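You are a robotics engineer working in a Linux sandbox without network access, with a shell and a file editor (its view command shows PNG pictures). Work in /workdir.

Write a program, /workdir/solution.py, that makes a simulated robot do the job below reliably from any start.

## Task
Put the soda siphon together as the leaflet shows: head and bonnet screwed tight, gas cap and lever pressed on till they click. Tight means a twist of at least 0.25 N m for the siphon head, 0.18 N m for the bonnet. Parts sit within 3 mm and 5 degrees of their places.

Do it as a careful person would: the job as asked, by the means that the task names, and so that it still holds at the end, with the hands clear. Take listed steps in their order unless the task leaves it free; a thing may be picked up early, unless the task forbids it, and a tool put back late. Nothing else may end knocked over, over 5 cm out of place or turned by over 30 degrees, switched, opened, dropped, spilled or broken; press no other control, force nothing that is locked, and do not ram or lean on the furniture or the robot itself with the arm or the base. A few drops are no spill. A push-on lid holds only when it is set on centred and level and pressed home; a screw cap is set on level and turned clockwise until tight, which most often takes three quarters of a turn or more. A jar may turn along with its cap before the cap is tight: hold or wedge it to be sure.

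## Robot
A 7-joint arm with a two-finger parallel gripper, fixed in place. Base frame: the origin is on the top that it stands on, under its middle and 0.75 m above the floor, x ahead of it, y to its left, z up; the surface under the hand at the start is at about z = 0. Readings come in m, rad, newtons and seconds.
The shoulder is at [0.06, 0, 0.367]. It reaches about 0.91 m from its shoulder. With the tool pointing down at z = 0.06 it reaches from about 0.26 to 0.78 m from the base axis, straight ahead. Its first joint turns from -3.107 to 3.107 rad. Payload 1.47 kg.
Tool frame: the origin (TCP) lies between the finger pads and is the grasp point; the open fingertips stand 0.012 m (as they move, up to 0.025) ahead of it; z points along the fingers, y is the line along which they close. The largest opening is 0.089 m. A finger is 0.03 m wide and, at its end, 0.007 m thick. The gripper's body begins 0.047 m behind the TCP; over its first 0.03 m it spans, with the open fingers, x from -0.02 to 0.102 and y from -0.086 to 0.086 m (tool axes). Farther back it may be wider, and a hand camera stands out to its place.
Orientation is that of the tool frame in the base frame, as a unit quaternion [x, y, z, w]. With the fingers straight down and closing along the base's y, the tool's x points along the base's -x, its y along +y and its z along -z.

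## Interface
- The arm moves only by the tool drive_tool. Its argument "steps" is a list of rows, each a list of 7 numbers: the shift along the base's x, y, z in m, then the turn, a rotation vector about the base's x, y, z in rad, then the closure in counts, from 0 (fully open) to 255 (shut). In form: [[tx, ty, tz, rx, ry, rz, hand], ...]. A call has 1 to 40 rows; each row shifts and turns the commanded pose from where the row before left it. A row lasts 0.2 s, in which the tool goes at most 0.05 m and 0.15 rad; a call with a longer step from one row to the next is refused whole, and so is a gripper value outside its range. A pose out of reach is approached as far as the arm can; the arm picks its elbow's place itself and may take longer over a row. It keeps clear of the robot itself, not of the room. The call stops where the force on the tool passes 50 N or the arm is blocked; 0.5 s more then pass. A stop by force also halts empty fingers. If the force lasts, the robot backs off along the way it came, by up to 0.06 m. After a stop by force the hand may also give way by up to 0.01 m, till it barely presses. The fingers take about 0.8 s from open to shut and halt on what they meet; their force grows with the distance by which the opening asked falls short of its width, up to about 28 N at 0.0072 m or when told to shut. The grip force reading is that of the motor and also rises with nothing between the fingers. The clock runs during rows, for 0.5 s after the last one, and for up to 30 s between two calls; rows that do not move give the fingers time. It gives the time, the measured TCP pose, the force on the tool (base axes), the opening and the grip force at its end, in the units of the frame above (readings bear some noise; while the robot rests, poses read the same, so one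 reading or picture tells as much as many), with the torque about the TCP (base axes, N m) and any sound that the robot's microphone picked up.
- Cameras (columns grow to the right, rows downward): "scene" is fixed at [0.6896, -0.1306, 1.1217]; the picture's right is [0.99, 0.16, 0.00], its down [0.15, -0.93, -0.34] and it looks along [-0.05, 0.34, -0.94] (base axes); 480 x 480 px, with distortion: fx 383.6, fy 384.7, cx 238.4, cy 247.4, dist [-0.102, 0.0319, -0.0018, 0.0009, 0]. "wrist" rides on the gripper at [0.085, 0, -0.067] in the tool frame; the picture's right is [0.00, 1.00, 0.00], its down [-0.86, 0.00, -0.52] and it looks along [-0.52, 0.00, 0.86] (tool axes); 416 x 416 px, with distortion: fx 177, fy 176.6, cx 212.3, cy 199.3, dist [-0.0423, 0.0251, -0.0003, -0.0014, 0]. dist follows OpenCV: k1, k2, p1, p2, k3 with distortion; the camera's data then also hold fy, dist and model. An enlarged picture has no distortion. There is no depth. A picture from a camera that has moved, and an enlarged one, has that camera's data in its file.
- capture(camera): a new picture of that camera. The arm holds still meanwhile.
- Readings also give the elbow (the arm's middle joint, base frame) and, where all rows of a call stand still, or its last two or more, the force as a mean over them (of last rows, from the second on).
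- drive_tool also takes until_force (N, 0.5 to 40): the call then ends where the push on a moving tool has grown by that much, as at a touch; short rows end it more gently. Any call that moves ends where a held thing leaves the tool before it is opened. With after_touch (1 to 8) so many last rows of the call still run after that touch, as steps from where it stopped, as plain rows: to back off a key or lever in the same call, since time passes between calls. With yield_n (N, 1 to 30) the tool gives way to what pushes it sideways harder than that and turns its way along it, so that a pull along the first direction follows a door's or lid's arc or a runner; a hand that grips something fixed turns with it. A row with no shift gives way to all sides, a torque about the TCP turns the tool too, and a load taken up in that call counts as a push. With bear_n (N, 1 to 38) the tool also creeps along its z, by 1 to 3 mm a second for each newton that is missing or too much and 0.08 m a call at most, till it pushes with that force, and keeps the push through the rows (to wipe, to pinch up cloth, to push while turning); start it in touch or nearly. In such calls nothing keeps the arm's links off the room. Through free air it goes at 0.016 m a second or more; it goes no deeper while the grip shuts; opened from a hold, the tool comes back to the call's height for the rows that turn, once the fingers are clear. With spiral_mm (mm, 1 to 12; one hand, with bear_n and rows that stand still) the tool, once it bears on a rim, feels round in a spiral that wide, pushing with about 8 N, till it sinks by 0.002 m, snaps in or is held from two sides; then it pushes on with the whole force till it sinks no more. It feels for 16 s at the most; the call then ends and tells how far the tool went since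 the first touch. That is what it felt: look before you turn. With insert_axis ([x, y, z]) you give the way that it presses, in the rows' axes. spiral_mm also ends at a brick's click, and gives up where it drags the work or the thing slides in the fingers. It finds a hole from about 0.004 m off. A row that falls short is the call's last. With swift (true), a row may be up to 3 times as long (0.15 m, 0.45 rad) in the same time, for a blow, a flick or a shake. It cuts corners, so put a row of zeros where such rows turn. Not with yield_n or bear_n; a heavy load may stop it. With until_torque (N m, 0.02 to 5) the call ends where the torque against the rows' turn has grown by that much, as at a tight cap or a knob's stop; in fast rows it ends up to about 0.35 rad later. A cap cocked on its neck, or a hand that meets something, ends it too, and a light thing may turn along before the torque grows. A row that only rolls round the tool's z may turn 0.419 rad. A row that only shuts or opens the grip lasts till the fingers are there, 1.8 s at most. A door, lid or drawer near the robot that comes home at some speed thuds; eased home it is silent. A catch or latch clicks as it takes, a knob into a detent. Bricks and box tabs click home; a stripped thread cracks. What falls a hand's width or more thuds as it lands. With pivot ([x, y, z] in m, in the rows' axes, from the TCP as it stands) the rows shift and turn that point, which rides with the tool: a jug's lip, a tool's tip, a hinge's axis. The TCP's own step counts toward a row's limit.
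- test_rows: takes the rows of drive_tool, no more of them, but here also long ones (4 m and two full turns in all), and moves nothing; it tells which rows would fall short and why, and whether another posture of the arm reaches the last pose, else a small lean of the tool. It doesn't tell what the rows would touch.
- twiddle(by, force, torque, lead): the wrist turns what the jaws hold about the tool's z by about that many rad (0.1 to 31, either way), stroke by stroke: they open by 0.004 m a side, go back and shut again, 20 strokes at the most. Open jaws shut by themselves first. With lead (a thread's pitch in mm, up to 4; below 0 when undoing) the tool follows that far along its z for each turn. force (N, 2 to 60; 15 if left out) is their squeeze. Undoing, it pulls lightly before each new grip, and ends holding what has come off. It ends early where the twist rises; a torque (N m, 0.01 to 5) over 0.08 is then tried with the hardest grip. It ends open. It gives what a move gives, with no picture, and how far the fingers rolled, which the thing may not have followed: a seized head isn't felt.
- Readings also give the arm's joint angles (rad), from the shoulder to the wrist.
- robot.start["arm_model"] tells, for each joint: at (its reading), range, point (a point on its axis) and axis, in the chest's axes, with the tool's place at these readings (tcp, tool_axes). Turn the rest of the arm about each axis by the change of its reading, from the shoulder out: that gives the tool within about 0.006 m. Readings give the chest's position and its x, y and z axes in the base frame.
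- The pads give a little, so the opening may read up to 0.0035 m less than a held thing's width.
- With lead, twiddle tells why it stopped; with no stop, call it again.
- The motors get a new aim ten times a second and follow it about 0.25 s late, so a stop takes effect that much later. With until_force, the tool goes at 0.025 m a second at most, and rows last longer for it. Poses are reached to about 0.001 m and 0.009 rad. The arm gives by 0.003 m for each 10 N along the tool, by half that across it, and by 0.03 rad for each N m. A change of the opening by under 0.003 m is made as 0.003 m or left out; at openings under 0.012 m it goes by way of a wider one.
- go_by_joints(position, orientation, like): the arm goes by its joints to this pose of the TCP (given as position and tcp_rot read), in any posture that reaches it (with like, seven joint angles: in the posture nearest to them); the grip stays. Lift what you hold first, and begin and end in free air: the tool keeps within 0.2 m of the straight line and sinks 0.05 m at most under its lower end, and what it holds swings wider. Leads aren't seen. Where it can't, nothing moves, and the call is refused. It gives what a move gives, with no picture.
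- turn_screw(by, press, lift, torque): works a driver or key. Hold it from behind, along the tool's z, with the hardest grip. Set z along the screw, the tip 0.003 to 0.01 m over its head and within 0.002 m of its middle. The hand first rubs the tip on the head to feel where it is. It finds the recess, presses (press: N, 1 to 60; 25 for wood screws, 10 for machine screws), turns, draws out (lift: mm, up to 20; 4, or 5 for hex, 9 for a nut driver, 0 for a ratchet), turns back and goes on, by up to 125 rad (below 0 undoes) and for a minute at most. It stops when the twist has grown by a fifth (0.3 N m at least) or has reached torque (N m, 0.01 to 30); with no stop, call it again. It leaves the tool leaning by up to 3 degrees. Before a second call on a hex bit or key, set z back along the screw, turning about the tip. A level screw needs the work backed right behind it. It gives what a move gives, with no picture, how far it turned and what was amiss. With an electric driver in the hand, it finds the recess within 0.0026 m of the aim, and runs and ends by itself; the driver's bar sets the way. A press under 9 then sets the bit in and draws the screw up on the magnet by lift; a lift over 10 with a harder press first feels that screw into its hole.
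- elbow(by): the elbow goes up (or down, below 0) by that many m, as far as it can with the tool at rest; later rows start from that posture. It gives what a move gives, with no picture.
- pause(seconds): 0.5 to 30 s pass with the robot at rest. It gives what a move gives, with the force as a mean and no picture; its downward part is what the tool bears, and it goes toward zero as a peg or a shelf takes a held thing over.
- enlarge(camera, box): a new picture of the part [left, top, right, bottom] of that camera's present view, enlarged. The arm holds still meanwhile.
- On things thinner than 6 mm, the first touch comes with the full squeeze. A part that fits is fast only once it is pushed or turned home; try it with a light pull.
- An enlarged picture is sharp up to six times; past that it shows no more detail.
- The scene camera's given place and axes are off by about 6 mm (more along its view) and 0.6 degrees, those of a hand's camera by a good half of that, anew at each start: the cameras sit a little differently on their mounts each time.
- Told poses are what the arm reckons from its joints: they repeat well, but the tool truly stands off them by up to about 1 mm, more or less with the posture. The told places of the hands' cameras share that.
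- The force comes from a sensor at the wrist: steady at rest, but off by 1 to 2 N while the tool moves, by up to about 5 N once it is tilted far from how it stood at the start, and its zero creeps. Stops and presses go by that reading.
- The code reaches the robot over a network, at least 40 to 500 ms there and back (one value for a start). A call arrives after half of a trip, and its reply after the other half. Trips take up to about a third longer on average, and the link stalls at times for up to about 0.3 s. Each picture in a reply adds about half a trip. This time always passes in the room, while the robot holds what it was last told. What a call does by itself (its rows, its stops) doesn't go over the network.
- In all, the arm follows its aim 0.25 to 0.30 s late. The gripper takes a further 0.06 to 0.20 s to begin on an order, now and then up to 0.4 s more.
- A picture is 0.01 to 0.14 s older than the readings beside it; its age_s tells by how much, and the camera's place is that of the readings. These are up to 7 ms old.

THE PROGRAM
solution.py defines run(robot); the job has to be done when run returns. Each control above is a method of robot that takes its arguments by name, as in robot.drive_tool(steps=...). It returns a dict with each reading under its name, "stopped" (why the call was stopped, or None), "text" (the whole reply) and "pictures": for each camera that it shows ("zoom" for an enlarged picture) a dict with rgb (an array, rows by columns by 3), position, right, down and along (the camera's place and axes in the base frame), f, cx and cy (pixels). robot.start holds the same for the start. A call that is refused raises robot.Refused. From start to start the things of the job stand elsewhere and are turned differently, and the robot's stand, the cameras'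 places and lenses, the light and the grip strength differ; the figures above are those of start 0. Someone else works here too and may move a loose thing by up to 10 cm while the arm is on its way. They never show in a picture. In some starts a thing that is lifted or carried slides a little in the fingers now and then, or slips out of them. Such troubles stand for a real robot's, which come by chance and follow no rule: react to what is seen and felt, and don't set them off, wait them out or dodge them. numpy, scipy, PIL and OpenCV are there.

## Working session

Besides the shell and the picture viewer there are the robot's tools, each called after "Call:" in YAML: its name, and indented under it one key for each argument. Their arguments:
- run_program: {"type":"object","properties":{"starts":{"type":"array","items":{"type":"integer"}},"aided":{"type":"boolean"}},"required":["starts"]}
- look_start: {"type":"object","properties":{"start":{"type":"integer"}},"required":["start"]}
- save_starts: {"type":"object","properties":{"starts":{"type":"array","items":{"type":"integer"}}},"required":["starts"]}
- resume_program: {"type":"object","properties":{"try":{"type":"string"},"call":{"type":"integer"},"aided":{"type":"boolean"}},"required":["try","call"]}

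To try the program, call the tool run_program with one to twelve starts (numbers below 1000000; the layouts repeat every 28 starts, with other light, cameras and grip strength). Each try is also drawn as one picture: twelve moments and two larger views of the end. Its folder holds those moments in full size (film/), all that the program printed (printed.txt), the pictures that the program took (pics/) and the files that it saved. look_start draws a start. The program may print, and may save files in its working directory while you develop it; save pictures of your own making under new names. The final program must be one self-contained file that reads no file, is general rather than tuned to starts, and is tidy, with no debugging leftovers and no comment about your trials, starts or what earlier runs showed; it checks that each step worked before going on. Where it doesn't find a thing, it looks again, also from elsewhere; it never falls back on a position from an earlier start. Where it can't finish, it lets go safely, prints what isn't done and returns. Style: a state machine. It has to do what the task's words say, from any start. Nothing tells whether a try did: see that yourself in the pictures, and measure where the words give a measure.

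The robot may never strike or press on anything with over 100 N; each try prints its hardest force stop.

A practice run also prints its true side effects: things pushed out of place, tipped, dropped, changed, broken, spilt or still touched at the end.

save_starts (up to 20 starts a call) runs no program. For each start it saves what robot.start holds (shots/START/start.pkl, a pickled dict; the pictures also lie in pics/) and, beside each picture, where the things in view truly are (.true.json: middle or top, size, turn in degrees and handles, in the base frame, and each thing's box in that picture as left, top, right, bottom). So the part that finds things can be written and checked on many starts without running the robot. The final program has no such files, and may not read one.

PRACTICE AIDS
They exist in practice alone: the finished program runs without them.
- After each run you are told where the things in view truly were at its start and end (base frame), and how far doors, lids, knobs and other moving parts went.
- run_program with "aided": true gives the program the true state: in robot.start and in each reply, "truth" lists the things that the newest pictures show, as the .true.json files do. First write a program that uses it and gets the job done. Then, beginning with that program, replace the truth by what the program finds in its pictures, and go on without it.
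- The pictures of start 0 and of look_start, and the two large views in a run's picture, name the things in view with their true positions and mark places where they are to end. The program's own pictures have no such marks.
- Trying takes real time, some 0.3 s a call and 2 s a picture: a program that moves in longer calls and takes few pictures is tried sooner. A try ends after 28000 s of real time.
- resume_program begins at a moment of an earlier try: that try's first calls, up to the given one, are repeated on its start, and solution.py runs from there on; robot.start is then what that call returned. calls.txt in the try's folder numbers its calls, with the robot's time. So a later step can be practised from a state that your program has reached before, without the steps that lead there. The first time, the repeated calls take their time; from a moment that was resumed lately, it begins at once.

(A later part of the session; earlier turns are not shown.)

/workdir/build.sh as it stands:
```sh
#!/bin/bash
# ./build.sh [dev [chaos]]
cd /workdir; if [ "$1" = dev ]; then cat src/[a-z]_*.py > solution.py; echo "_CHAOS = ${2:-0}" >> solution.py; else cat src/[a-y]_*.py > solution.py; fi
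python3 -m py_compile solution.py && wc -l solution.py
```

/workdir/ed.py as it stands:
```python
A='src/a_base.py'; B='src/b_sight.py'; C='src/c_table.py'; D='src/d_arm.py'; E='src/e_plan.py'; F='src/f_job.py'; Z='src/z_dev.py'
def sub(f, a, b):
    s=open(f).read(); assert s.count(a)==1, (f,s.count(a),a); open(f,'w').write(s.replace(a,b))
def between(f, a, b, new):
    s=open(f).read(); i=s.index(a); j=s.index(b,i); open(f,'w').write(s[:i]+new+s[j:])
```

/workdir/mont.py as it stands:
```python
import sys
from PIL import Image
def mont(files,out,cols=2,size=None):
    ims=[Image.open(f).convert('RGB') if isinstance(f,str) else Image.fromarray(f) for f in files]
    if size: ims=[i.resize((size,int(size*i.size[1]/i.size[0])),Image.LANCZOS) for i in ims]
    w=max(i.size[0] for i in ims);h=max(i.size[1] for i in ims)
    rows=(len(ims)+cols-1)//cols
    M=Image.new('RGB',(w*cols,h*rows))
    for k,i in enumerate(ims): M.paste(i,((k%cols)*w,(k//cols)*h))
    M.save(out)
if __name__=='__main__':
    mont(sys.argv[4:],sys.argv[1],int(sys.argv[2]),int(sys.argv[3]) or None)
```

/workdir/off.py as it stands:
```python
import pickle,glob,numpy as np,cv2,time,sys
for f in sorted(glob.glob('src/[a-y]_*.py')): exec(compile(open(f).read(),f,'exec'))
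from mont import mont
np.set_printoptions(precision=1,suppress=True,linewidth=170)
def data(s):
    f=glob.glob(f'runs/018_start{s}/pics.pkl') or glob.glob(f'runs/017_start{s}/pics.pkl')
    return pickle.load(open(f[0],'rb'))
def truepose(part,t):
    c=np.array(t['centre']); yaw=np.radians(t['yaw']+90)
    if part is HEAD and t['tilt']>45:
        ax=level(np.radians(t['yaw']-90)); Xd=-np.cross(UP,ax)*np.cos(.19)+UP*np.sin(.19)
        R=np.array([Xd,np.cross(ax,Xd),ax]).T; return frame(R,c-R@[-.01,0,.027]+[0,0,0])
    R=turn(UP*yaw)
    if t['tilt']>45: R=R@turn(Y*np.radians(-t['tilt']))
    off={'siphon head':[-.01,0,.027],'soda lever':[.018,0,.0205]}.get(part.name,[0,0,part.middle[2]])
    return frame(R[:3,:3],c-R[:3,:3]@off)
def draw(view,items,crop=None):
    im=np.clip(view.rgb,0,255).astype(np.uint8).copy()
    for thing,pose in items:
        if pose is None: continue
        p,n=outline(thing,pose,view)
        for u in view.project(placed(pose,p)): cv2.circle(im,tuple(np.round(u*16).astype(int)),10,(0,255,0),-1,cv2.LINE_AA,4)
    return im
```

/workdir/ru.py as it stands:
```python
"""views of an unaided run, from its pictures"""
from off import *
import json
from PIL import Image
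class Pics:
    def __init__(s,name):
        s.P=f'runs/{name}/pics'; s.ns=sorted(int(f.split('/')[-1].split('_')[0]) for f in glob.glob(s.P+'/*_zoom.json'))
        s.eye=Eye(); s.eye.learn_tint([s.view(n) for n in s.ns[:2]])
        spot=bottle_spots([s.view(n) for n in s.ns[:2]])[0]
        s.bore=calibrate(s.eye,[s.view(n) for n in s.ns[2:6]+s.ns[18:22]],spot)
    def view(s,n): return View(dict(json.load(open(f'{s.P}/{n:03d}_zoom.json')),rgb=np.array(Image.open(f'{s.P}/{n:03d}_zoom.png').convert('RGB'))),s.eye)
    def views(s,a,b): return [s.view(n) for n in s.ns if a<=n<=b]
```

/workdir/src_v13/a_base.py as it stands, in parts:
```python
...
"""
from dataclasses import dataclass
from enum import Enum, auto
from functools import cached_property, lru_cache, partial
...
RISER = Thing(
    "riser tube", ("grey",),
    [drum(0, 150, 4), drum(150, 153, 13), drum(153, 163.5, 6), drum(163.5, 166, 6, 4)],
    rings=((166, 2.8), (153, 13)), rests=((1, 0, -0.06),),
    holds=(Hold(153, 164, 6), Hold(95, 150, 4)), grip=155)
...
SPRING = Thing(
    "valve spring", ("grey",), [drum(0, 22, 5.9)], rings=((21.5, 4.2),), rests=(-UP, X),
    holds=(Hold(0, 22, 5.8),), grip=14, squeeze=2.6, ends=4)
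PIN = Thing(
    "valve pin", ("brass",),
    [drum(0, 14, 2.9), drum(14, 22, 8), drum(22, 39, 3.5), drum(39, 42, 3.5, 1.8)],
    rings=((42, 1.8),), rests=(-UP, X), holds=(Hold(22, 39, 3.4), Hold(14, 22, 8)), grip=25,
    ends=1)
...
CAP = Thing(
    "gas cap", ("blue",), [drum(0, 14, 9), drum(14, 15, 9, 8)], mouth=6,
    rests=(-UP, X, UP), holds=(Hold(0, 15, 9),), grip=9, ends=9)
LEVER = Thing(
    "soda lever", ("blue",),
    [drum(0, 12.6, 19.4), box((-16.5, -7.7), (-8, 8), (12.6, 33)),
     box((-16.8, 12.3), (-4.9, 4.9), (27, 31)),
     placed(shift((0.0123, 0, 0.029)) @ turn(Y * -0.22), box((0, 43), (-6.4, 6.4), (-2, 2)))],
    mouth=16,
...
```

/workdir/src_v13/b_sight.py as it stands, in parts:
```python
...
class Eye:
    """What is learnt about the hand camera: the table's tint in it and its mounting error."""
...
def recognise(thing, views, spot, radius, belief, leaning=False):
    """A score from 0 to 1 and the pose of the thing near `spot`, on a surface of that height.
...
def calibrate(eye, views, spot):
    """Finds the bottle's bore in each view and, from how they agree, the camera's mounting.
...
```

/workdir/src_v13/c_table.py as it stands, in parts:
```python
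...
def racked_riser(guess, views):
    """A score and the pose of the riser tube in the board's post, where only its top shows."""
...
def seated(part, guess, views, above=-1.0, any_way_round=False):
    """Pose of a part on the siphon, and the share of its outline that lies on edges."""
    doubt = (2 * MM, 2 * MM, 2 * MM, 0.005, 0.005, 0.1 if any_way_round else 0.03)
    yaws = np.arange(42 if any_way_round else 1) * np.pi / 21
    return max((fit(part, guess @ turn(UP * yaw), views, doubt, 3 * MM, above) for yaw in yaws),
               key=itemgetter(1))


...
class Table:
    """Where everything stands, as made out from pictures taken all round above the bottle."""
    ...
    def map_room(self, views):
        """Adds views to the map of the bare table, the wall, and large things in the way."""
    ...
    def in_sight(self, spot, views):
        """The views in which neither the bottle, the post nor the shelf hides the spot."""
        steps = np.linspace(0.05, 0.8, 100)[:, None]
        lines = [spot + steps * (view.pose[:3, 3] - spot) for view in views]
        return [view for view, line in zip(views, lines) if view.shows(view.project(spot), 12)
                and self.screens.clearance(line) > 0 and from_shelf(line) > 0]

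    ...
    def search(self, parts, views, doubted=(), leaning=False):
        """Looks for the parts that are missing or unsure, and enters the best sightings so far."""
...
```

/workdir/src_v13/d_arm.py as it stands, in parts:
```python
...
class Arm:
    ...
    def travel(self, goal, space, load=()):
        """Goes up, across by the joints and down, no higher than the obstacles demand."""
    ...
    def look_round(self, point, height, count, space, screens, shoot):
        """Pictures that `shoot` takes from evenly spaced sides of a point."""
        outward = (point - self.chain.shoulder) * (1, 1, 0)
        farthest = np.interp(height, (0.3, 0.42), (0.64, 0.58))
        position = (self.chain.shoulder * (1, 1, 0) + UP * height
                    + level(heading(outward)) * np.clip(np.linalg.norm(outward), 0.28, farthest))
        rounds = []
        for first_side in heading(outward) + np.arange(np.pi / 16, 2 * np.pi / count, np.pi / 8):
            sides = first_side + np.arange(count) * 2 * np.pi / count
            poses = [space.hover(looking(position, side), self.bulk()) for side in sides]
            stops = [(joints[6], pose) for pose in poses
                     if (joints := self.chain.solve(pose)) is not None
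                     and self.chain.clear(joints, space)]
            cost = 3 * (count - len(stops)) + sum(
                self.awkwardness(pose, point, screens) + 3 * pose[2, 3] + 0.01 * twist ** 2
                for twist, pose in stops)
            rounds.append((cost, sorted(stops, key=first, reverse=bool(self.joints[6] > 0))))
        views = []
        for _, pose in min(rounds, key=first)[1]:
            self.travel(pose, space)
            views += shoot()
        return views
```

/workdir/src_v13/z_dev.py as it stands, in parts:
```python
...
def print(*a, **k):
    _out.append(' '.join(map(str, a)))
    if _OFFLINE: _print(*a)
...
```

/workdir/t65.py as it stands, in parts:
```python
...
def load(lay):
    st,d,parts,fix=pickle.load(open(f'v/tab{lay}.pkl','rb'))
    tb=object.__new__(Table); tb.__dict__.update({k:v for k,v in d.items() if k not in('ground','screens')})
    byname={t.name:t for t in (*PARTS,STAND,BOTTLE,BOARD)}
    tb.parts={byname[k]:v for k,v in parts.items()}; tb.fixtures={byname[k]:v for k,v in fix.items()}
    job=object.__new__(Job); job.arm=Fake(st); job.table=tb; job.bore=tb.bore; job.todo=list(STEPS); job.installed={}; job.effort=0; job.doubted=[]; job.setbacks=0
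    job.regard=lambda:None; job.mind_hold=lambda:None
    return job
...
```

```bash
cd /workdir && python3 - <<'EOF'
from ed import *
sub(D,'''            self.travel(pose, space)
            views += shoot()
''','''            with suppress(self.robot.Refused):
                self.travel(pose, space)
                views += shoot()
''')
sub(D,'''        """Pictures that `shoot` takes from evenly spaced sides of a point."""''','''        """Pictures that `shoot` takes from evenly spaced sides, as far as the arm gets there."""''')
sub(A,'''from dataclasses import dataclass
''','''from contextlib import suppress
from dataclasses import dataclass
''')
EOF
cat > t68.py <<'EOF'
# every consumer of look_round with no views at all
from ru import *
r=Pics('059_start130'); v=r.views(431,446); tb=Table(v,r.bore); tb.search([SPRING,PIN],v)
tb.map_room([]); tb.search([SPRING,PIN,CAP,RISER],[]); tb.search([LEVER],[],(),True); print([p.name for p in tb.parts])
print(recognise(PIN,tb.in_sight(np.array([.3,0,0]),[]),np.array([.3,0,0]),.02,lambda p:1)[0], seated(PIN,np.eye(4),[])[1], racked_riser(np.eye(4),[])[0])
print(calibrate(Eye(),[],r.bore))
EOF
python3 t68.py
```

```text
['valve pin', 'valve spring']
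0.0 0.0 0.0
None
numpy/_core/fromnumeric.py:3860: RuntimeWarning: Mean of empty slice.
  return _methods._mean(a, axis=axis, dtype=dtype,
numpy/_core/_methods.py:144: RuntimeWarning: invalid value encountered in scalar divide
  ret = ret.dtype.type(ret / rcount)
```

```bash
cd /workdir && ./build.sh && cp -r src src_v14 && cp solution.py final_v14.py && awk 'length>100' solution.py; diff final_v13.py solution.py
```

```text
1958 solution.py
7a8
> from contextlib import suppress
1187c1188
<         """Pictures that `shoot` takes from evenly spaced sides of a point."""
---
>         """Pictures that `shoot` takes from evenly spaced sides, as far as the arm gets there."""
1205,1206c1206,1208
<             self.travel(pose, space)
<             views += shoot()
---
>             with suppress(self.robot.Refused):
>                 self.travel(pose, space)
>                 views += shoot()
```

Call:
run_program:
  starts: [146,147,148,149,150,151,152,153,154,155]

```text
start 146: the program ran to its end; ended at 1028 s after 549 calls; force stops 0; side effects: none; picture: runs/063_start146/film.png
truly, at the start (base frame, m): riser tube middle [0.329, 0.187, 0.101], turned -33.0 degrees; neck seal middle [0.713, 0.263, 0.004], turned 141.0 degrees; valve spring middle [0.53, 0.124, 0.011], turned 106.0 degrees; valve pin middle [0.254, 0.296, 0.021], turned 165.0 degrees; siphon head middle [0.591, 0.111, 0.02], turned 83.0 degrees; bonnet middle [0.828, 0.171, 0.014], turned -89.0 degrees; gas cap middle [0.723, 0.182, 0.008], turned 41.0 degrees; soda lever middle [0.71, 0.04, 0.02], turned -176.0 degrees; peg board middle [0.367, 0.145, 0.084], turned -33.0 degrees; gas cartridge box middle [0.18, 0.595, 0.036], turned 6.0 degrees
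truly, at the end (base frame, m): valve pin middle [0.6, 0.244, 0.22], turned 40.0 degrees; siphon head middle [0.591, 0.245, 0.182], turned -90.0 degrees; bonnet middle [0.6, 0.245, 0.212], turned -151.0 degrees; gas cap middle [0.638, 0.245, 0.189], turned 43.0 degrees; soda lever middle [0.618, 0.245, 0.236], turned -89.0 degrees; siphon bottle middle [0.6, 0.245, 0.088], turned 1.0 degrees; peg board middle [0.367, 0.144, 0.084], turned -33.0 degrees; leaflet middle [0.838, 0.492, 0.133], turned -9.0 degrees
The siphon is put together.

start 147: the program ran to its end; ended at 957 s after 551 calls; force stops 0; side effects: none; picture: runs/063_start147/film.png
truly, at the start (base frame, m): riser tube middle [0.22, 0.201, 0.101], turned -20.0 degrees; neck seal middle [0.366, 0.411, 0.004], turned -147.0 degrees; valve spring middle [0.584, 0.313, 0.011], turned -2.0 degrees; valve pin middle [0.184, 0.284, 0.021], turned -109.0 degrees; siphon head middle [0.727, 0.245, 0.02], turned 12.0 degrees; bonnet middle [0.639, 0.126, 0.014], turned 1.0 degrees; gas cap middle [0.82, 0.266, 0.008], turned 159.0 degrees; soda lever middle [0.469, 0.027, 0.02], turned 62.0 degrees; siphon bottle middle [0.5, 0.195, 0.088], turned 0.0 degrees
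truly, at the end (base frame, m): valve pin middle [0.5, 0.196, 0.22], turned -171.0 degrees; siphon head middle [0.491, 0.195, 0.182], turned -92.0 degrees; bonnet middle [0.501, 0.195, 0.212], turned -59.0 degrees; gas cap middle [0.539, 0.194, 0.189], turned 142.0 degrees; soda lever middle [0.518, 0.195, 0.236], turned -92.0 degrees; siphon bottle middle [0.501, 0.195, 0.088], turned 0.0 degrees; peg board middle [0.266, 0.168, 0.084], turned -20.0 degrees; leaflet middle [0.698, 0.53, 0.133], turned 3.0 degrees
The siphon is put together.

start 148: the program ran to its end; ended at 1316 s after 748 calls; force stops 0; side effects: none; picture: runs/063_start148/film.png
truly, at the start (base frame, m): riser tube middle [0.274, 0.112, 0.101], turned 14.0 degrees; neck seal middle [0.524, -0.034, 0.004], turned 100.0 degrees; valve spring middle [0.455, 0.076, 0.011], turned 113.0 degrees; valve pin middle [0.363, 0.297, 0.021], turned 57.0 degrees; siphon head middle [0.742, 0.186, 0.02], turned -137.0 degrees; bonnet middle [0.55, 0.296, 0.014], turned 143.0 degrees; gas cap middle [0.534, 0.047, 0.008], turned -94.0 degrees; soda lever middle [0.66, 0.071, 0.02], turned -142.0 degrees; siphon bottle middle [0.55, 0.195, 0.088], turned 0.0 degrees; peg board middle [0.331, 0.111, 0.084], turned 14.0 degrees
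truly, at the end (base frame, m): valve pin middle [0.551, 0.195, 0.22], turned 58.0 degrees; siphon head middle [0.559, 0.196, 0.182], turned 98.0 degrees; bonnet middle [0.55, 0.195, 0.212], turned -22.0 degrees; gas cap middle [0.512, 0.19, 0.189], turned 94.0 degrees; soda lever middle [0.532, 0.192, 0.236], turned 98.0 degrees; siphon bottle middle [0.55, 0.195, 0.088], turned 1.0 degrees; peg board middle [0.331, 0.111, 0.084], turned 14.0 degrees
neck seal, PLACE: it does not go on
bonnet, SET_DOWN: a move was cut short (the held thing left the tool; the commanded pose is now the measured one)
soda lever, PLACE: a move was cut short (the held thing left the tool; the commanded pose is now the measured one)
The siphon is put together.

start 149: the program ran to its end; ended at 1361 s after 689 calls; force stops 0; side effects: none; picture: runs/063_start149/film.png
truly, at the start (base frame, m): riser tube middle [0.662, 0.257, 0.101], turned -121.0 degrees; neck seal middle [0.815, 0.226, 0.004], turned -40.0 degrees; valve pin middle [0.443, -0.048, 0.026], turned 15.0 degrees; siphon head middle [0.284, -0.186, 0.02], turned -169.0 degrees; bonnet middle [0.156, -0.083, 0.014], turned 57.0 degrees; gas cap middle [0.383, 0.137, 0.008], turned -57.0 degrees; soda lever middle [0.25, 0.025, 0.02], turned -92.0 degrees
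truly, at the end (base frame, m): valve pin middle [0.456, 0.039, 0.22], turned 83.0 degrees; siphon head middle [0.448, 0.042, 0.182], turned -109.0 degrees; bonnet middle [0.456, 0.039, 0.212], turned -106.0 degrees; gas cap middle [0.492, 0.026, 0.189], turned -75.0 degrees; soda lever middle [0.473, 0.033, 0.236], turned -110.0 degrees; siphon bottle middle [0.456, 0.039, 0.088], turned -134.0 degrees; peg board middle [0.621, 0.218, 0.084], turned -121.0 degrees
soda lever, PLACE: a move was cut short (the held thing left the tool; the commanded pose is now the measured one)
soda lever, SET_DOWN: a move was cut short (the held thing left the tool; the commanded pose is now the measured one)
The siphon is put together.

start 150: the program ran to its end; ended at 933 s after 531 calls; force stops 0; side effects: none; picture: runs/063_start150/film.png
truly, at the start (base frame, m): riser tube middle [0.157, 0.287, 0.101], turned -11.0 degrees; neck seal middle [0.403, 0.437, 0.004], turned 164.0 degrees; valve spring middle [0.171, 0.402, 0.011], turned -15.0 degrees; valve pin middle [0.436, 0.161, 0.021], turned 80.0 degrees; siphon head middle [0.595, 0.315, 0.02], turned 66.0 degrees; bonnet middle [0.684, 0.358, 0.014], turned 171.0 degrees; gas cap middle [0.553, 0.426, 0.008], turned 30.0 degrees; soda lever middle [0.552, 0.146, 0.02], turned -152.0 degrees; siphon bottle middle [0.45, 0.295, 0.088], turned 0.0 degrees; peg board middle [0.208, 0.262, 0.084], turned -11.0 degrees
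truly, at the end (base frame, m): valve pin middle [0.45, 0.294, 0.22], turned 174.0 degrees; siphon head middle [0.459, 0.296, 0.182], turned 101.0 degrees; bonnet middle [0.45, 0.295, 0.212], turned -9.0 degrees; gas cap middle [0.412, 0.287, 0.19], turned -141.0 degrees; soda lever middle [0.432, 0.291, 0.236], turned 101.0 degrees; siphon bottle middle [0.45, 0.295, 0.088], turned 0.0 degrees; peg board middle [0.208, 0.261, 0.084], turned -11.0 degrees
The siphon is put together.

start 151: the program ran to its end; ended at 1404 s after 673 calls; force stops 0; side effects: none; picture: runs/063_start151/film.png
truly, at the start (base frame, m): riser tube middle [0.676, 0.332, 0.101], turned -170.0 degrees; neck seal middle [0.729, 0.429, 0.004], turned 33.0 degrees; valve spring middle [0.498, 0.281, 0.006], turned -137.0 degrees; valve pin middle [0.4, 0.167, 0.021], turned 2.0 degrees; siphon head middle [0.473, -0.002, 0.02], turned -46.0 degrees; bonnet middle [0.313, -0.028, 0.014], turned 164.0 degrees; gas cap middle [0.586, 0.068, 0.008], turned 29.0 degrees; soda lever middle [0.269, 0.108, 0.02], turned -180.0 degrees; siphon bottle middle [0.527, 0.18, 0.088], turned -135.0 degrees; peg board middle [0.619, 0.337, 0.084], turned -170.0 degrees
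truly, at the end (base frame, m): valve pin middle [0.526, 0.18, 0.22], turned -58.0 degrees; siphon head middle [0.518, 0.181, 0.182], turned -94.0 degrees; bonnet middle [0.527, 0.18, 0.212], turned 102.0 degrees; gas cap middle [0.565, 0.178, 0.189], turned 30.0 degrees; soda lever middle [0.545, 0.179, 0.236], turned -94.0 degrees; siphon bottle middle [0.527, 0.18, 0.088], turned -135.0 degrees; peg board middle [0.619, 0.337, 0.084], turned -171.0 degrees; leaflet middle [0.598, -0.202, 0.133], turned -139.0 degrees
valve spring, LOCATE: it is not where it was seen
The siphon is put together.

start 152: the program ran to its end; ended at 1206 s after 554 calls; force stops 0; side effects: none; picture: runs/063_start152/film.png
truly, at the start (base frame, m): riser tube middle [0.753, -0.193, 0.101], turned -180.0 degrees; neck seal middle [0.355, -0.073, 0.004], turned 43.0 degrees; valve spring middle [0.606, -0.208, 0.011], turned -113.0 degrees; valve pin middle [0.482, 0.012, 0.021], turned -58.0 degrees; siphon head middle [0.396, 0.033, 0.02], turned -6.0 degrees; bonnet middle [0.303, -0.277, 0.014], turned -83.0 degrees; gas cap middle [0.15, -0.302, 0.008], turned -161.0 degrees; soda lever middle [0.349, -0.151, 0.02], turned -177.0 degrees; siphon bottle middle [0.5, -0.145, 0.088], turned 180.0 degrees
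truly, at the end (base frame, m): valve pin middle [0.5, -0.145, 0.22], turned 14.0 degrees; siphon head middle [0.507, -0.152, 0.182], turned 46.0 degrees; bonnet middle [0.5, -0.145, 0.212], turned -130.0 degrees; gas cap middle [0.473, -0.119, 0.189], turned 8.0 degrees; soda lever middle [0.487, -0.133, 0.236], turned 47.0 degrees; siphon bottle middle [0.5, -0.145, 0.088], turned -180.0 degrees; peg board middle [0.697, -0.178, 0.084], turned -180.0 degrees; leaflet middle [0.302, -0.454, 0.133], turned -177.0 degrees
soda lever, LOCATE: it is not where it was seen
The siphon is put together.

start 153: the program ran to its end; ended at 1095 s after 520 calls; force stops 0; side effects: none; picture: runs/063_start153/film.png
truly, at the start (base frame, m): riser tube middle [0.263, 0.192, 0.101], turned 11.0 degrees; neck seal middle [0.396, 0.074, 0.004], turned 53.0 degrees; valve spring middle [0.635, 0.16, 0.011], turned 169.0 degrees; valve pin middle [0.337, 0.3, 0.021], turned 44.0 degrees; siphon head middle [0.832, 0.235, 0.02], turned -14.0 degrees; bonnet middle [0.499, 0.057, 0.014], turned -7.0 degrees; gas cap middle [0.43, 0.299, 0.008], turned -104.0 degrees; soda lever middle [0.647, 0.059, 0.02], turned 133.0 degrees; gas cartridge box middle [0.13, 0.545, 0.036], turned 6.0 degrees; peg board middle [0.32, 0.187, 0.084], turned 11.0 degrees
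truly, at the end (base frame, m): valve pin middle [0.55, 0.194, 0.22], turned 76.0 degrees; siphon head middle [0.559, 0.194, 0.182], turned 87.0 degrees; bonnet middle [0.55, 0.195, 0.212], turned -45.0 degrees; gas cap middle [0.512, 0.197, 0.189], turned 75.0 degrees; soda lever middle [0.532, 0.196, 0.236], turned 87.0 degrees; siphon bottle middle [0.55, 0.195, 0.088], turned 0.0 degrees; leaflet middle [0.708, 0.413, 0.133], turned 4.0 degrees; peg board middle [0.32, 0.187, 0.084], turned 11.0 degrees
siphon head, SET_DOWN: a move was cut short (the held thing left the tool; the commanded pose is now the measured one)
The siphon is put together.

start 154: the program ran to its end; ended at 1055 s after 516 calls; force stops 0; side effects: none; picture: runs/063_start154/film.png
truly, at the start (base frame, m): riser tube middle [0.715, -0.374, 0.101], turned -149.0 degrees; neck seal middle [0.405, -0.143, 0.004], turned -102.0 degrees; valve spring middle [0.483, -0.167, 0.011], turned -23.0 degrees; valve pin middle [0.591, -0.317, 0.008], turned -141.0 degrees; siphon head middle [0.312, -0.343, 0.02], turned 92.0 degrees; bonnet middle [0.228, -0.348, 0.014], turned -135.0 degrees; gas cap middle [0.115, -0.396, 0.008], turned -69.0 degrees; soda lever middle [0.253, -0.185, 0.02], turned 141.0 degrees; siphon bottle middle [0.45, -0.295, 0.088], turned 180.0 degrees; peg board middle [0.66, -0.389, 0.084], turned -149.0 degrees
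truly, at the end (base frame, m): valve pin middle [0.45, -0.295, 0.22], turned -15.0 degrees; siphon head middle [0.454, -0.303, 0.182], turned 27.0 degrees; bonnet middle [0.45, -0.295, 0.212], turned 155.0 degrees; gas cap middle [0.433, -0.261, 0.189], turned 48.0 degrees; soda lever middle [0.442, -0.279, 0.236], turned 28.0 degrees; siphon bottle middle [0.45, -0.295, 0.088], turned -180.0 degrees; peg board middle [0.66, -0.389, 0.084], turned -149.0 degrees; leaflet middle [0.207, -0.601, 0.133], turned 174.0 degrees
The siphon is put together.

start 155: the program ran to its end; ended at 1143 s after 592 calls; force stops 0; side effects: none; picture: runs/063_start155/film.png
truly, at the start (base frame, m): riser tube middle [0.329, 0.081, 0.101], turned -59.0 degrees; neck seal middle [0.387, -0.133, 0.004], turned 2.0 degrees; valve spring middle [0.376, 0.043, 0.025], turned -33.0 degrees; valve pin middle [0.513, 0.068, 0.021], turned 11.0 degrees; siphon head middle [0.741, -0.236, 0.02], turned 23.0 degrees; bonnet middle [0.574, -0.455, 0.014], turned -98.0 degrees; gas cap middle [0.694, -0.355, 0.008], turned -56.0 degrees; soda lever middle [0.671, -0.156, 0.02], turned 106.0 degrees; peg board middle [0.344, 0.026, 0.084], turned -59.0 degrees; siphon bottle middle [0.527, -0.109, 0.088], turned -45.0 degrees; gas cartridge box middle [0.477, 0.435, 0.036], turned -39.0 degrees
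truly, at the end (base frame, m): valve pin middle [0.526, -0.11, 0.22], turned -179.0 degrees; siphon head middle [0.519, -0.104, 0.182], turned -129.0 degrees; bonnet middle [0.526, -0.11, 0.212], turned -149.0 degrees; gas cap middle [0.556, -0.134, 0.189], turned 24.0 degrees; soda lever middle [0.54, -0.121, 0.236], turned -129.0 degrees; siphon bottle middle [0.526, -0.11, 0.088], turned -45.0 degrees; peg board middle [0.344, 0.026, 0.084], turned -59.0 degrees; leaflet middle [0.906, -0.056, 0.133], turned -39.0 degrees
riser tube, PLACE: a move was cut short (the held thing left the tool; the commanded pose is now the measured one)
gas cap, SET_DOWN: a move was cut short (the held thing left the tool; the commanded pose is now the measured one)
The siphon is put together.
```

```bash
cd /workdir; python3 - <<'EOF'
import pickle,glob,re,numpy as np,collections
rows=[]
for d in sorted(glob.glob('runs/0[2-6]*_start*/log.pkl')):
    try: s,L=pickle.load(open(d,'rb')); txt=open(d[:-7]+'dev.txt').read()
    except Exception: continue
    st=[(int(a),b,c) for a,b,c in re.findall(r'^\[(\d+) t=\d+\] (\w+) (.*)$',txt,re.M)]
    pr=[(a,b2) for (a,s1,p),(b2,_,_) in zip(st,st[1:]) if s1=='press' and p=='gas cap']
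    if not pr: continue
    a,b=pr[-1]; heard=[(i,r['heard']) for i,(n,k,r) in enumerate(L) if a<=i<b and not isinstance(r,tuple) and r.get('heard')]
    zs=[t['centre'][2] for n,k,r in L[b:] if not isinstance(r,tuple) for t in r.get('truth') or [] if t['name']=='gas cap']
    z0=[t['centre'][2] for n,k,r in L[:a] if not isinstance(r,tuple) for t in r.get('truth') or [] if t['name']=='gas cap']
    rows.append((d[5:-8],bool(heard),tuple(sorted(set(zs))),zs[-1] if zs else None,b-a,heard))
print(collections.Counter((r[1],r[2]) for r in rows))
for r in rows:
    if r[2]!=(0.189,): print(r)
EOF
python3 t53.py 063_start146,.600,.245 063_start147,.500,.195 063_start148,.550,.195 063_start149,.456,.039 063_start150,.450,.295 063_start151,.527,.180 063_start152,.500,-.145 063_start153,.550,.195 063_start154,.450,-.295 063_start155,.527,-.109
```

```text
Counter({(True, (0.189,)): 99, (True, (0.189, 0.19)): 17, (True, ()): 7, (False, (0.19,)): 3, (True, (0.009,)): 1})
('025_start0', False, (0.19,), 0.19, 14, [])
('025_start2', True, (0.189, 0.19), 0.189, 8, [(373, 'snap')])
('025_start8', False, (0.19,), 0.19, 13, [])
('025_start9', False, (0.19,), 0.19, 9, [])
('026_start2', True, (0.189, 0.19), 0.189, 14, [(561, 'snap')])
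('028_start11', True, (0.189, 0.19), 0.189, 19, [(830, 'snap')])
('029_start28', True, (0.189, 0.19), 0.189, 20, [(472, 'snap')])
('029_start46', True, (0.189, 0.19), 0.189, 18, [(699, 'snap')])
('030_start20', True, (), None, 17, [(407, 'snap')])
('030_start21', True, (), None, 14, [(402, 'snap')])
('030_start22', True, (), None, 13, [(439, 'snap')])
('030_start23', True, (), None, 19, [(485, 'snap')])
('030_start24', True, (), None, 16, [(644, 'snap')])
('030_start25', True, (), None, 15, [(442, 'snap')])
('030_start27', True, (), None, 16, [(435, 'snap')])
('031_start43', True, (0.189, 0.19), 0.189, 18, [(461, 'snap')])
('033_start49', True, (0.189, 0.19), 0.189, 20, [(557, 'snap')])
('036_start80', True, (0.189, 0.19), 0.189, 19, [(715, 'snap')])
('037_start65', True, (0.189, 0.19), 0.189, 14, [(463, 'snap')])
('038_start93', True, (0.189, 0.19), 0.189, 15, [(795, 'snap')])
('039_start80', True, (0.009,), 0.009, 9, [(1114, 'thud')])
('039_start99', True, (0.189, 0.19), 0.189, 14, [(483, 'snap')])
('043_start79', True, (0.189, 0.19), 0.189, 15, [(509, 'snap')])
('049_start106', True, (0.189, 0.19), 0.189, 16, [(464, 'snap')])
('057_start102', True, (0.189, 0.19), 0.189, 14, [(691, 'snap')])
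('057_start106', True, (0.189, 0.19), 0.189, 17, [(432, 'snap')])
('057_start88', True, (0.189, 0.19), 0.189, 17, [(459, 'snap')])
('060_start65', True, (0.189, 0.19), 0.189, 14, [(573, 'snap')])
063_start146 8
063_start147 8
063_start148 8
063_start149 8
063_start150 8
063_start151 8
063_start152 8
063_start153 8
063_start154 8
063_start155 8
```

View /workdir/m.png

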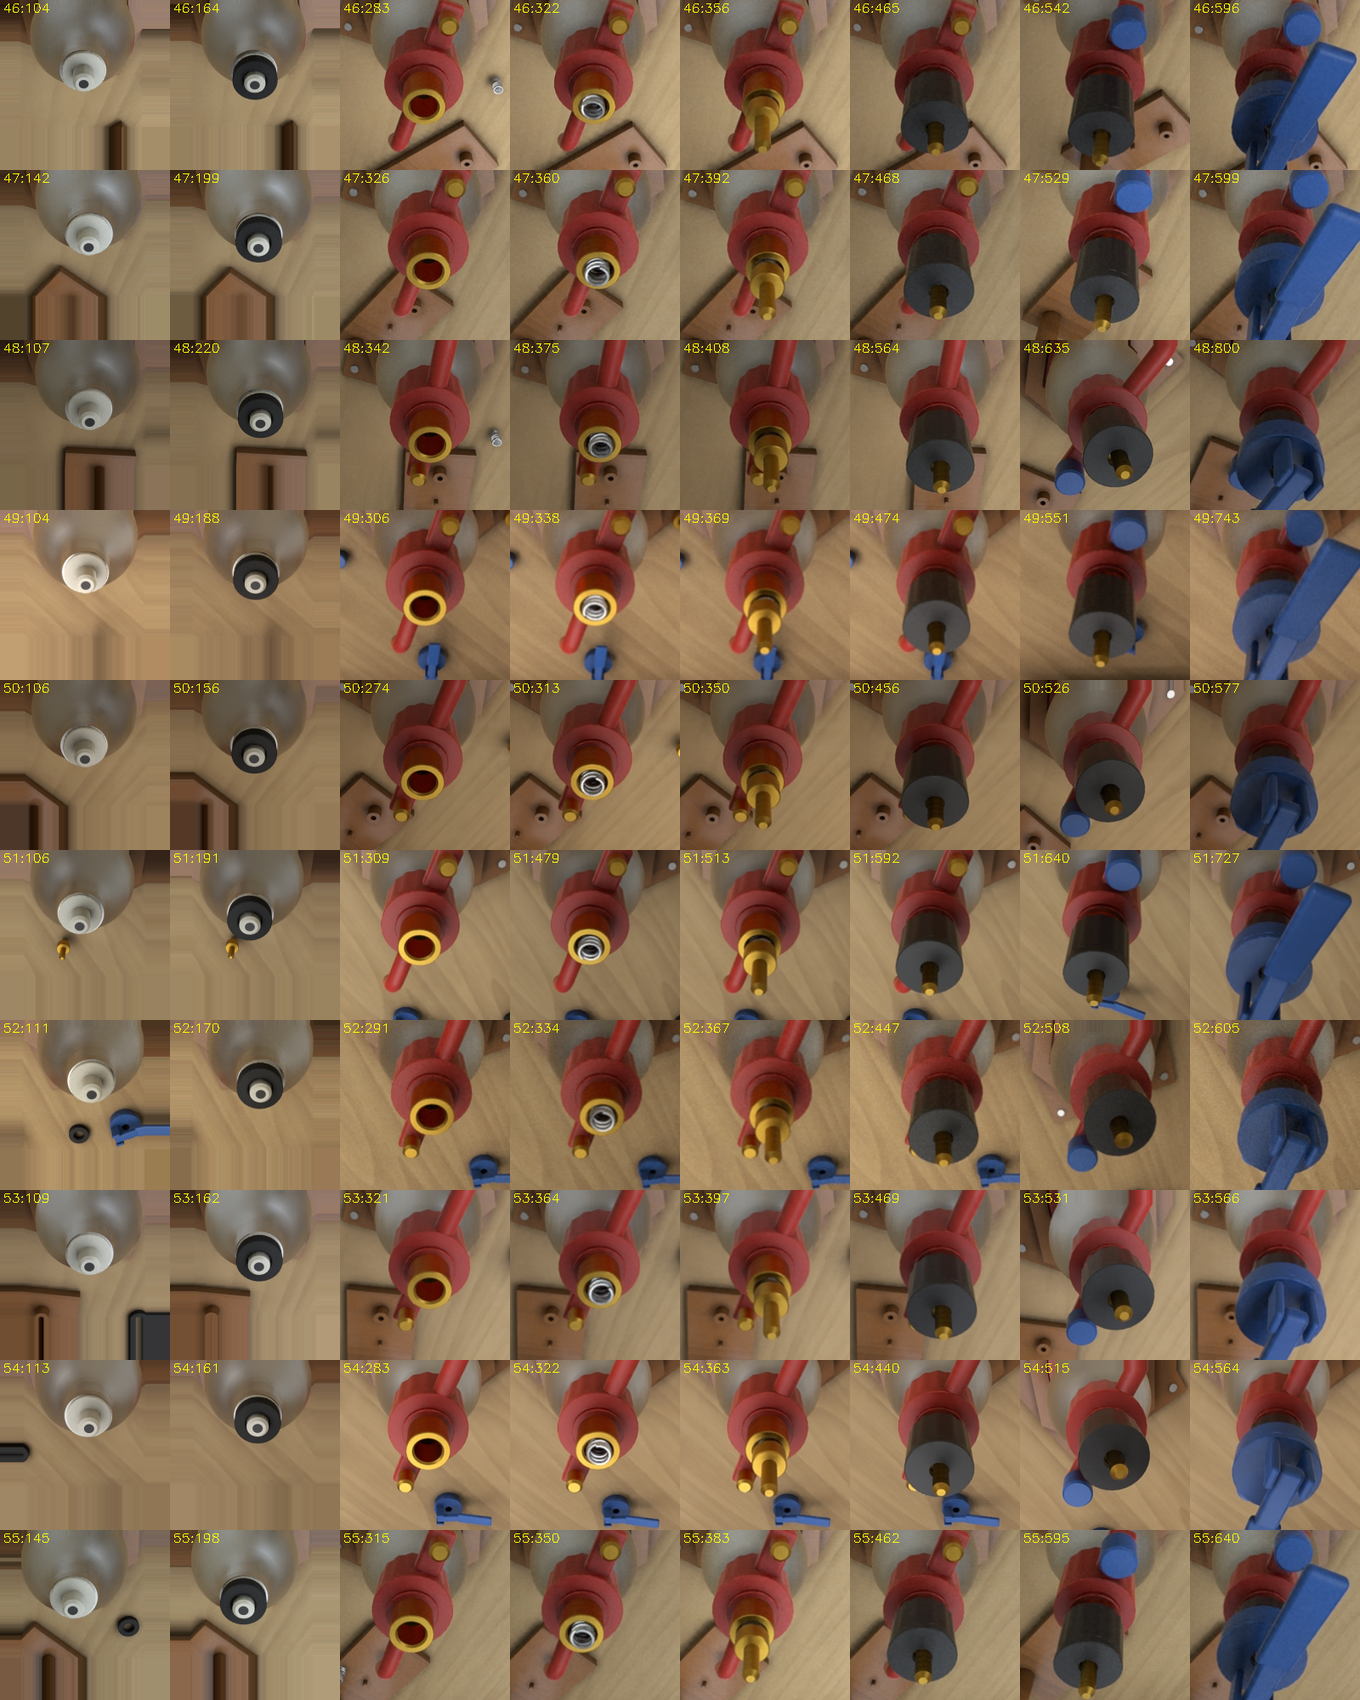

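```bash
cd /workdir && cmp solution.py final_v14.py && echo same && wc -l solution.py && python3 -c "import ast;ast.parse(open('solution.py').read());print('parses')" && grep -n -i -E "open\(|truth|pickle|imwrite|\.save\(" solution.py; ls; ls -d */063* 2>/dev/null; ls -d 063* 2>/dev/null
```

```text
same
1958 solution.py
parses
__pycache__
b65.npy
build.sh
c1.py
c2.py
c3.py
c4.py
dr.py
e1.py
e10.py
e11.py
e12.py
e13.py
e14.py
e15.py
e16.py
e17.py
e18.py
e19.py
e2.py
e20.py
e21.py
e22.py
e23.py
e24.py
e25.py
e26.py
e27.py
e3.py
e4.py
e5.py
e6.py
e7.py
e8.py
e9.py
ed.py
final_v11.py
final_v12.py
final_v13.py
final_v14.py
final_v9.py
g1.py
g2.py
geo.py
lg.py
m.png
mont.py
o_new_a.txt
o_new_b.txt
o_old_a.txt
o_old_b.txt
off.py
pc.py
pics
pm.py
ru.py
runs
rv.py
shots
sl.py
sol_keep.py
solution.py
src
src_v10
src_v11
src_v12
src_v13
src_v14
src_v5
src_v6
src_v7
src_v8
src_v9
st.py
start0
t1.py
t10.py
t10.sh
t11.py
t12.py
t13.py
t14.py
t15.py
t16.py
t17.py
t18.py
t19.py
t2.py
t20.py
t21.py
t22.py
t23.py
t24.py
t25.py
t26.py
t27.py
t28.py
t29.py
t3.py
t30.py
t31.py
t32.py
t33.py
t34.py
t35.py
t36.py
t37.py
t38.py
t39.py
t4.py
t40.py
t41.py
t42.py
t43.py
t44.py
t45.py
t46.py
t47.py
t48.py
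t49.py
t5.py
t50.py
t51.py
t52.py
t53.py
t54.py
t55.py
t55a.txt
t55b.txt
t56.py
t57.py
t58.py
t59.py
t6.py
t60.py
t61.py
t62.py
t63.py
t63a.txt
t63b.txt
t64.py
t65.py
t66.py
t67.py
t68.py
t7.py
t7.sh
t8.py
t9.py
tr.py
v
x1.py
x2.py
x3.py
x3a.py
x3b.py
x3c.py
x3d.py
x3e.py
x3f.py
x3g.py
x3h.py
xlib.py
runs/063_start146
runs/063_start147
runs/063_start148
runs/063_start149
runs/063_start150
runs/063_start151
runs/063_start152
runs/063_start153
runs/063_start154
runs/063_start155
```

```bash
cd /workdir && ls runs/063_start150 && cat runs/063_start150/printed.txt | tail -30 && tail -60 runs/063_start150/calls.txt && grep -n -i -E "click|snap" solution.py
```

```text
calls.txt
film
film.png
pics
printed.txt
solution.py
The siphon is put together.
472 848.8 s drive_tool
473 849.9 s drive_tool
474 851.5 s drive_tool
475 854.4 s go_by_joints
476 854.4 s enlarge
477 857.7 s go_by_joints
478 857.7 s enlarge
479 858.6 s drive_tool
480 861.8 s go_by_joints
481 861.8 s enlarge
482 863.2 s drive_tool
483 864.6 s go_by_joints
484 864.6 s enlarge
485 867.9 s go_by_joints
486 867.9 s enlarge
487 871.2 s go_by_joints
488 871.2 s enlarge
489 878.5 s go_by_joints
490 878.6 s enlarge
491 880.1 s drive_tool
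492 883.3 s drive_tool
493 884.3 s drive_tool
494 885.3 s drive_tool
495 886.4 s drive_tool
496 887.8 s drive_tool
497 888.8 s drive_tool
498 890.8 s go_by_joints
499 892.8 s go_by_joints
500 894.0 s drive_tool
501 894.1 s enlarge
502 895.8 s drive_tool
503 896.6 s drive_tool
504 897.4 s drive_tool
505 898.2 s drive_tool
506 899.1 s drive_tool
507 899.9 s drive_tool
508 900.9 s drive_tool
509 903.1 s drive_tool
510 904.5 s drive_tool
511 905.9 s drive_tool
512 907.4 s drive_tool
513 908.8 s drive_tool
514 910.2 s drive_tool
515 911.6 s drive_tool
516 913.0 s drive_tool
517 914.4 s drive_tool
518 915.8 s drive_tool
519 917.2 s drive_tool
520 918.3 s drive_tool
521 919.5 s drive_tool
522 920.9 s drive_tool
523 923.9 s go_by_joints
524 923.9 s enlarge
525 927.2 s go_by_joints
526 928.0 s drive_tool
527 928.1 s enlarge
528 929.0 s drive_tool
529 932.1 s go_by_joints
530 933.2 s drive_tool
531 933.2 s enlarge
1805:                if step.finish is not State.TAMP:   # the seal may snap on out of the fingers
1873:        """Pushes harder and harder, along a line that does not tip the bottle, until it clicks.
1886:            self.fast = self.fast or "snap" in arm.news or "click" in arm.news
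```

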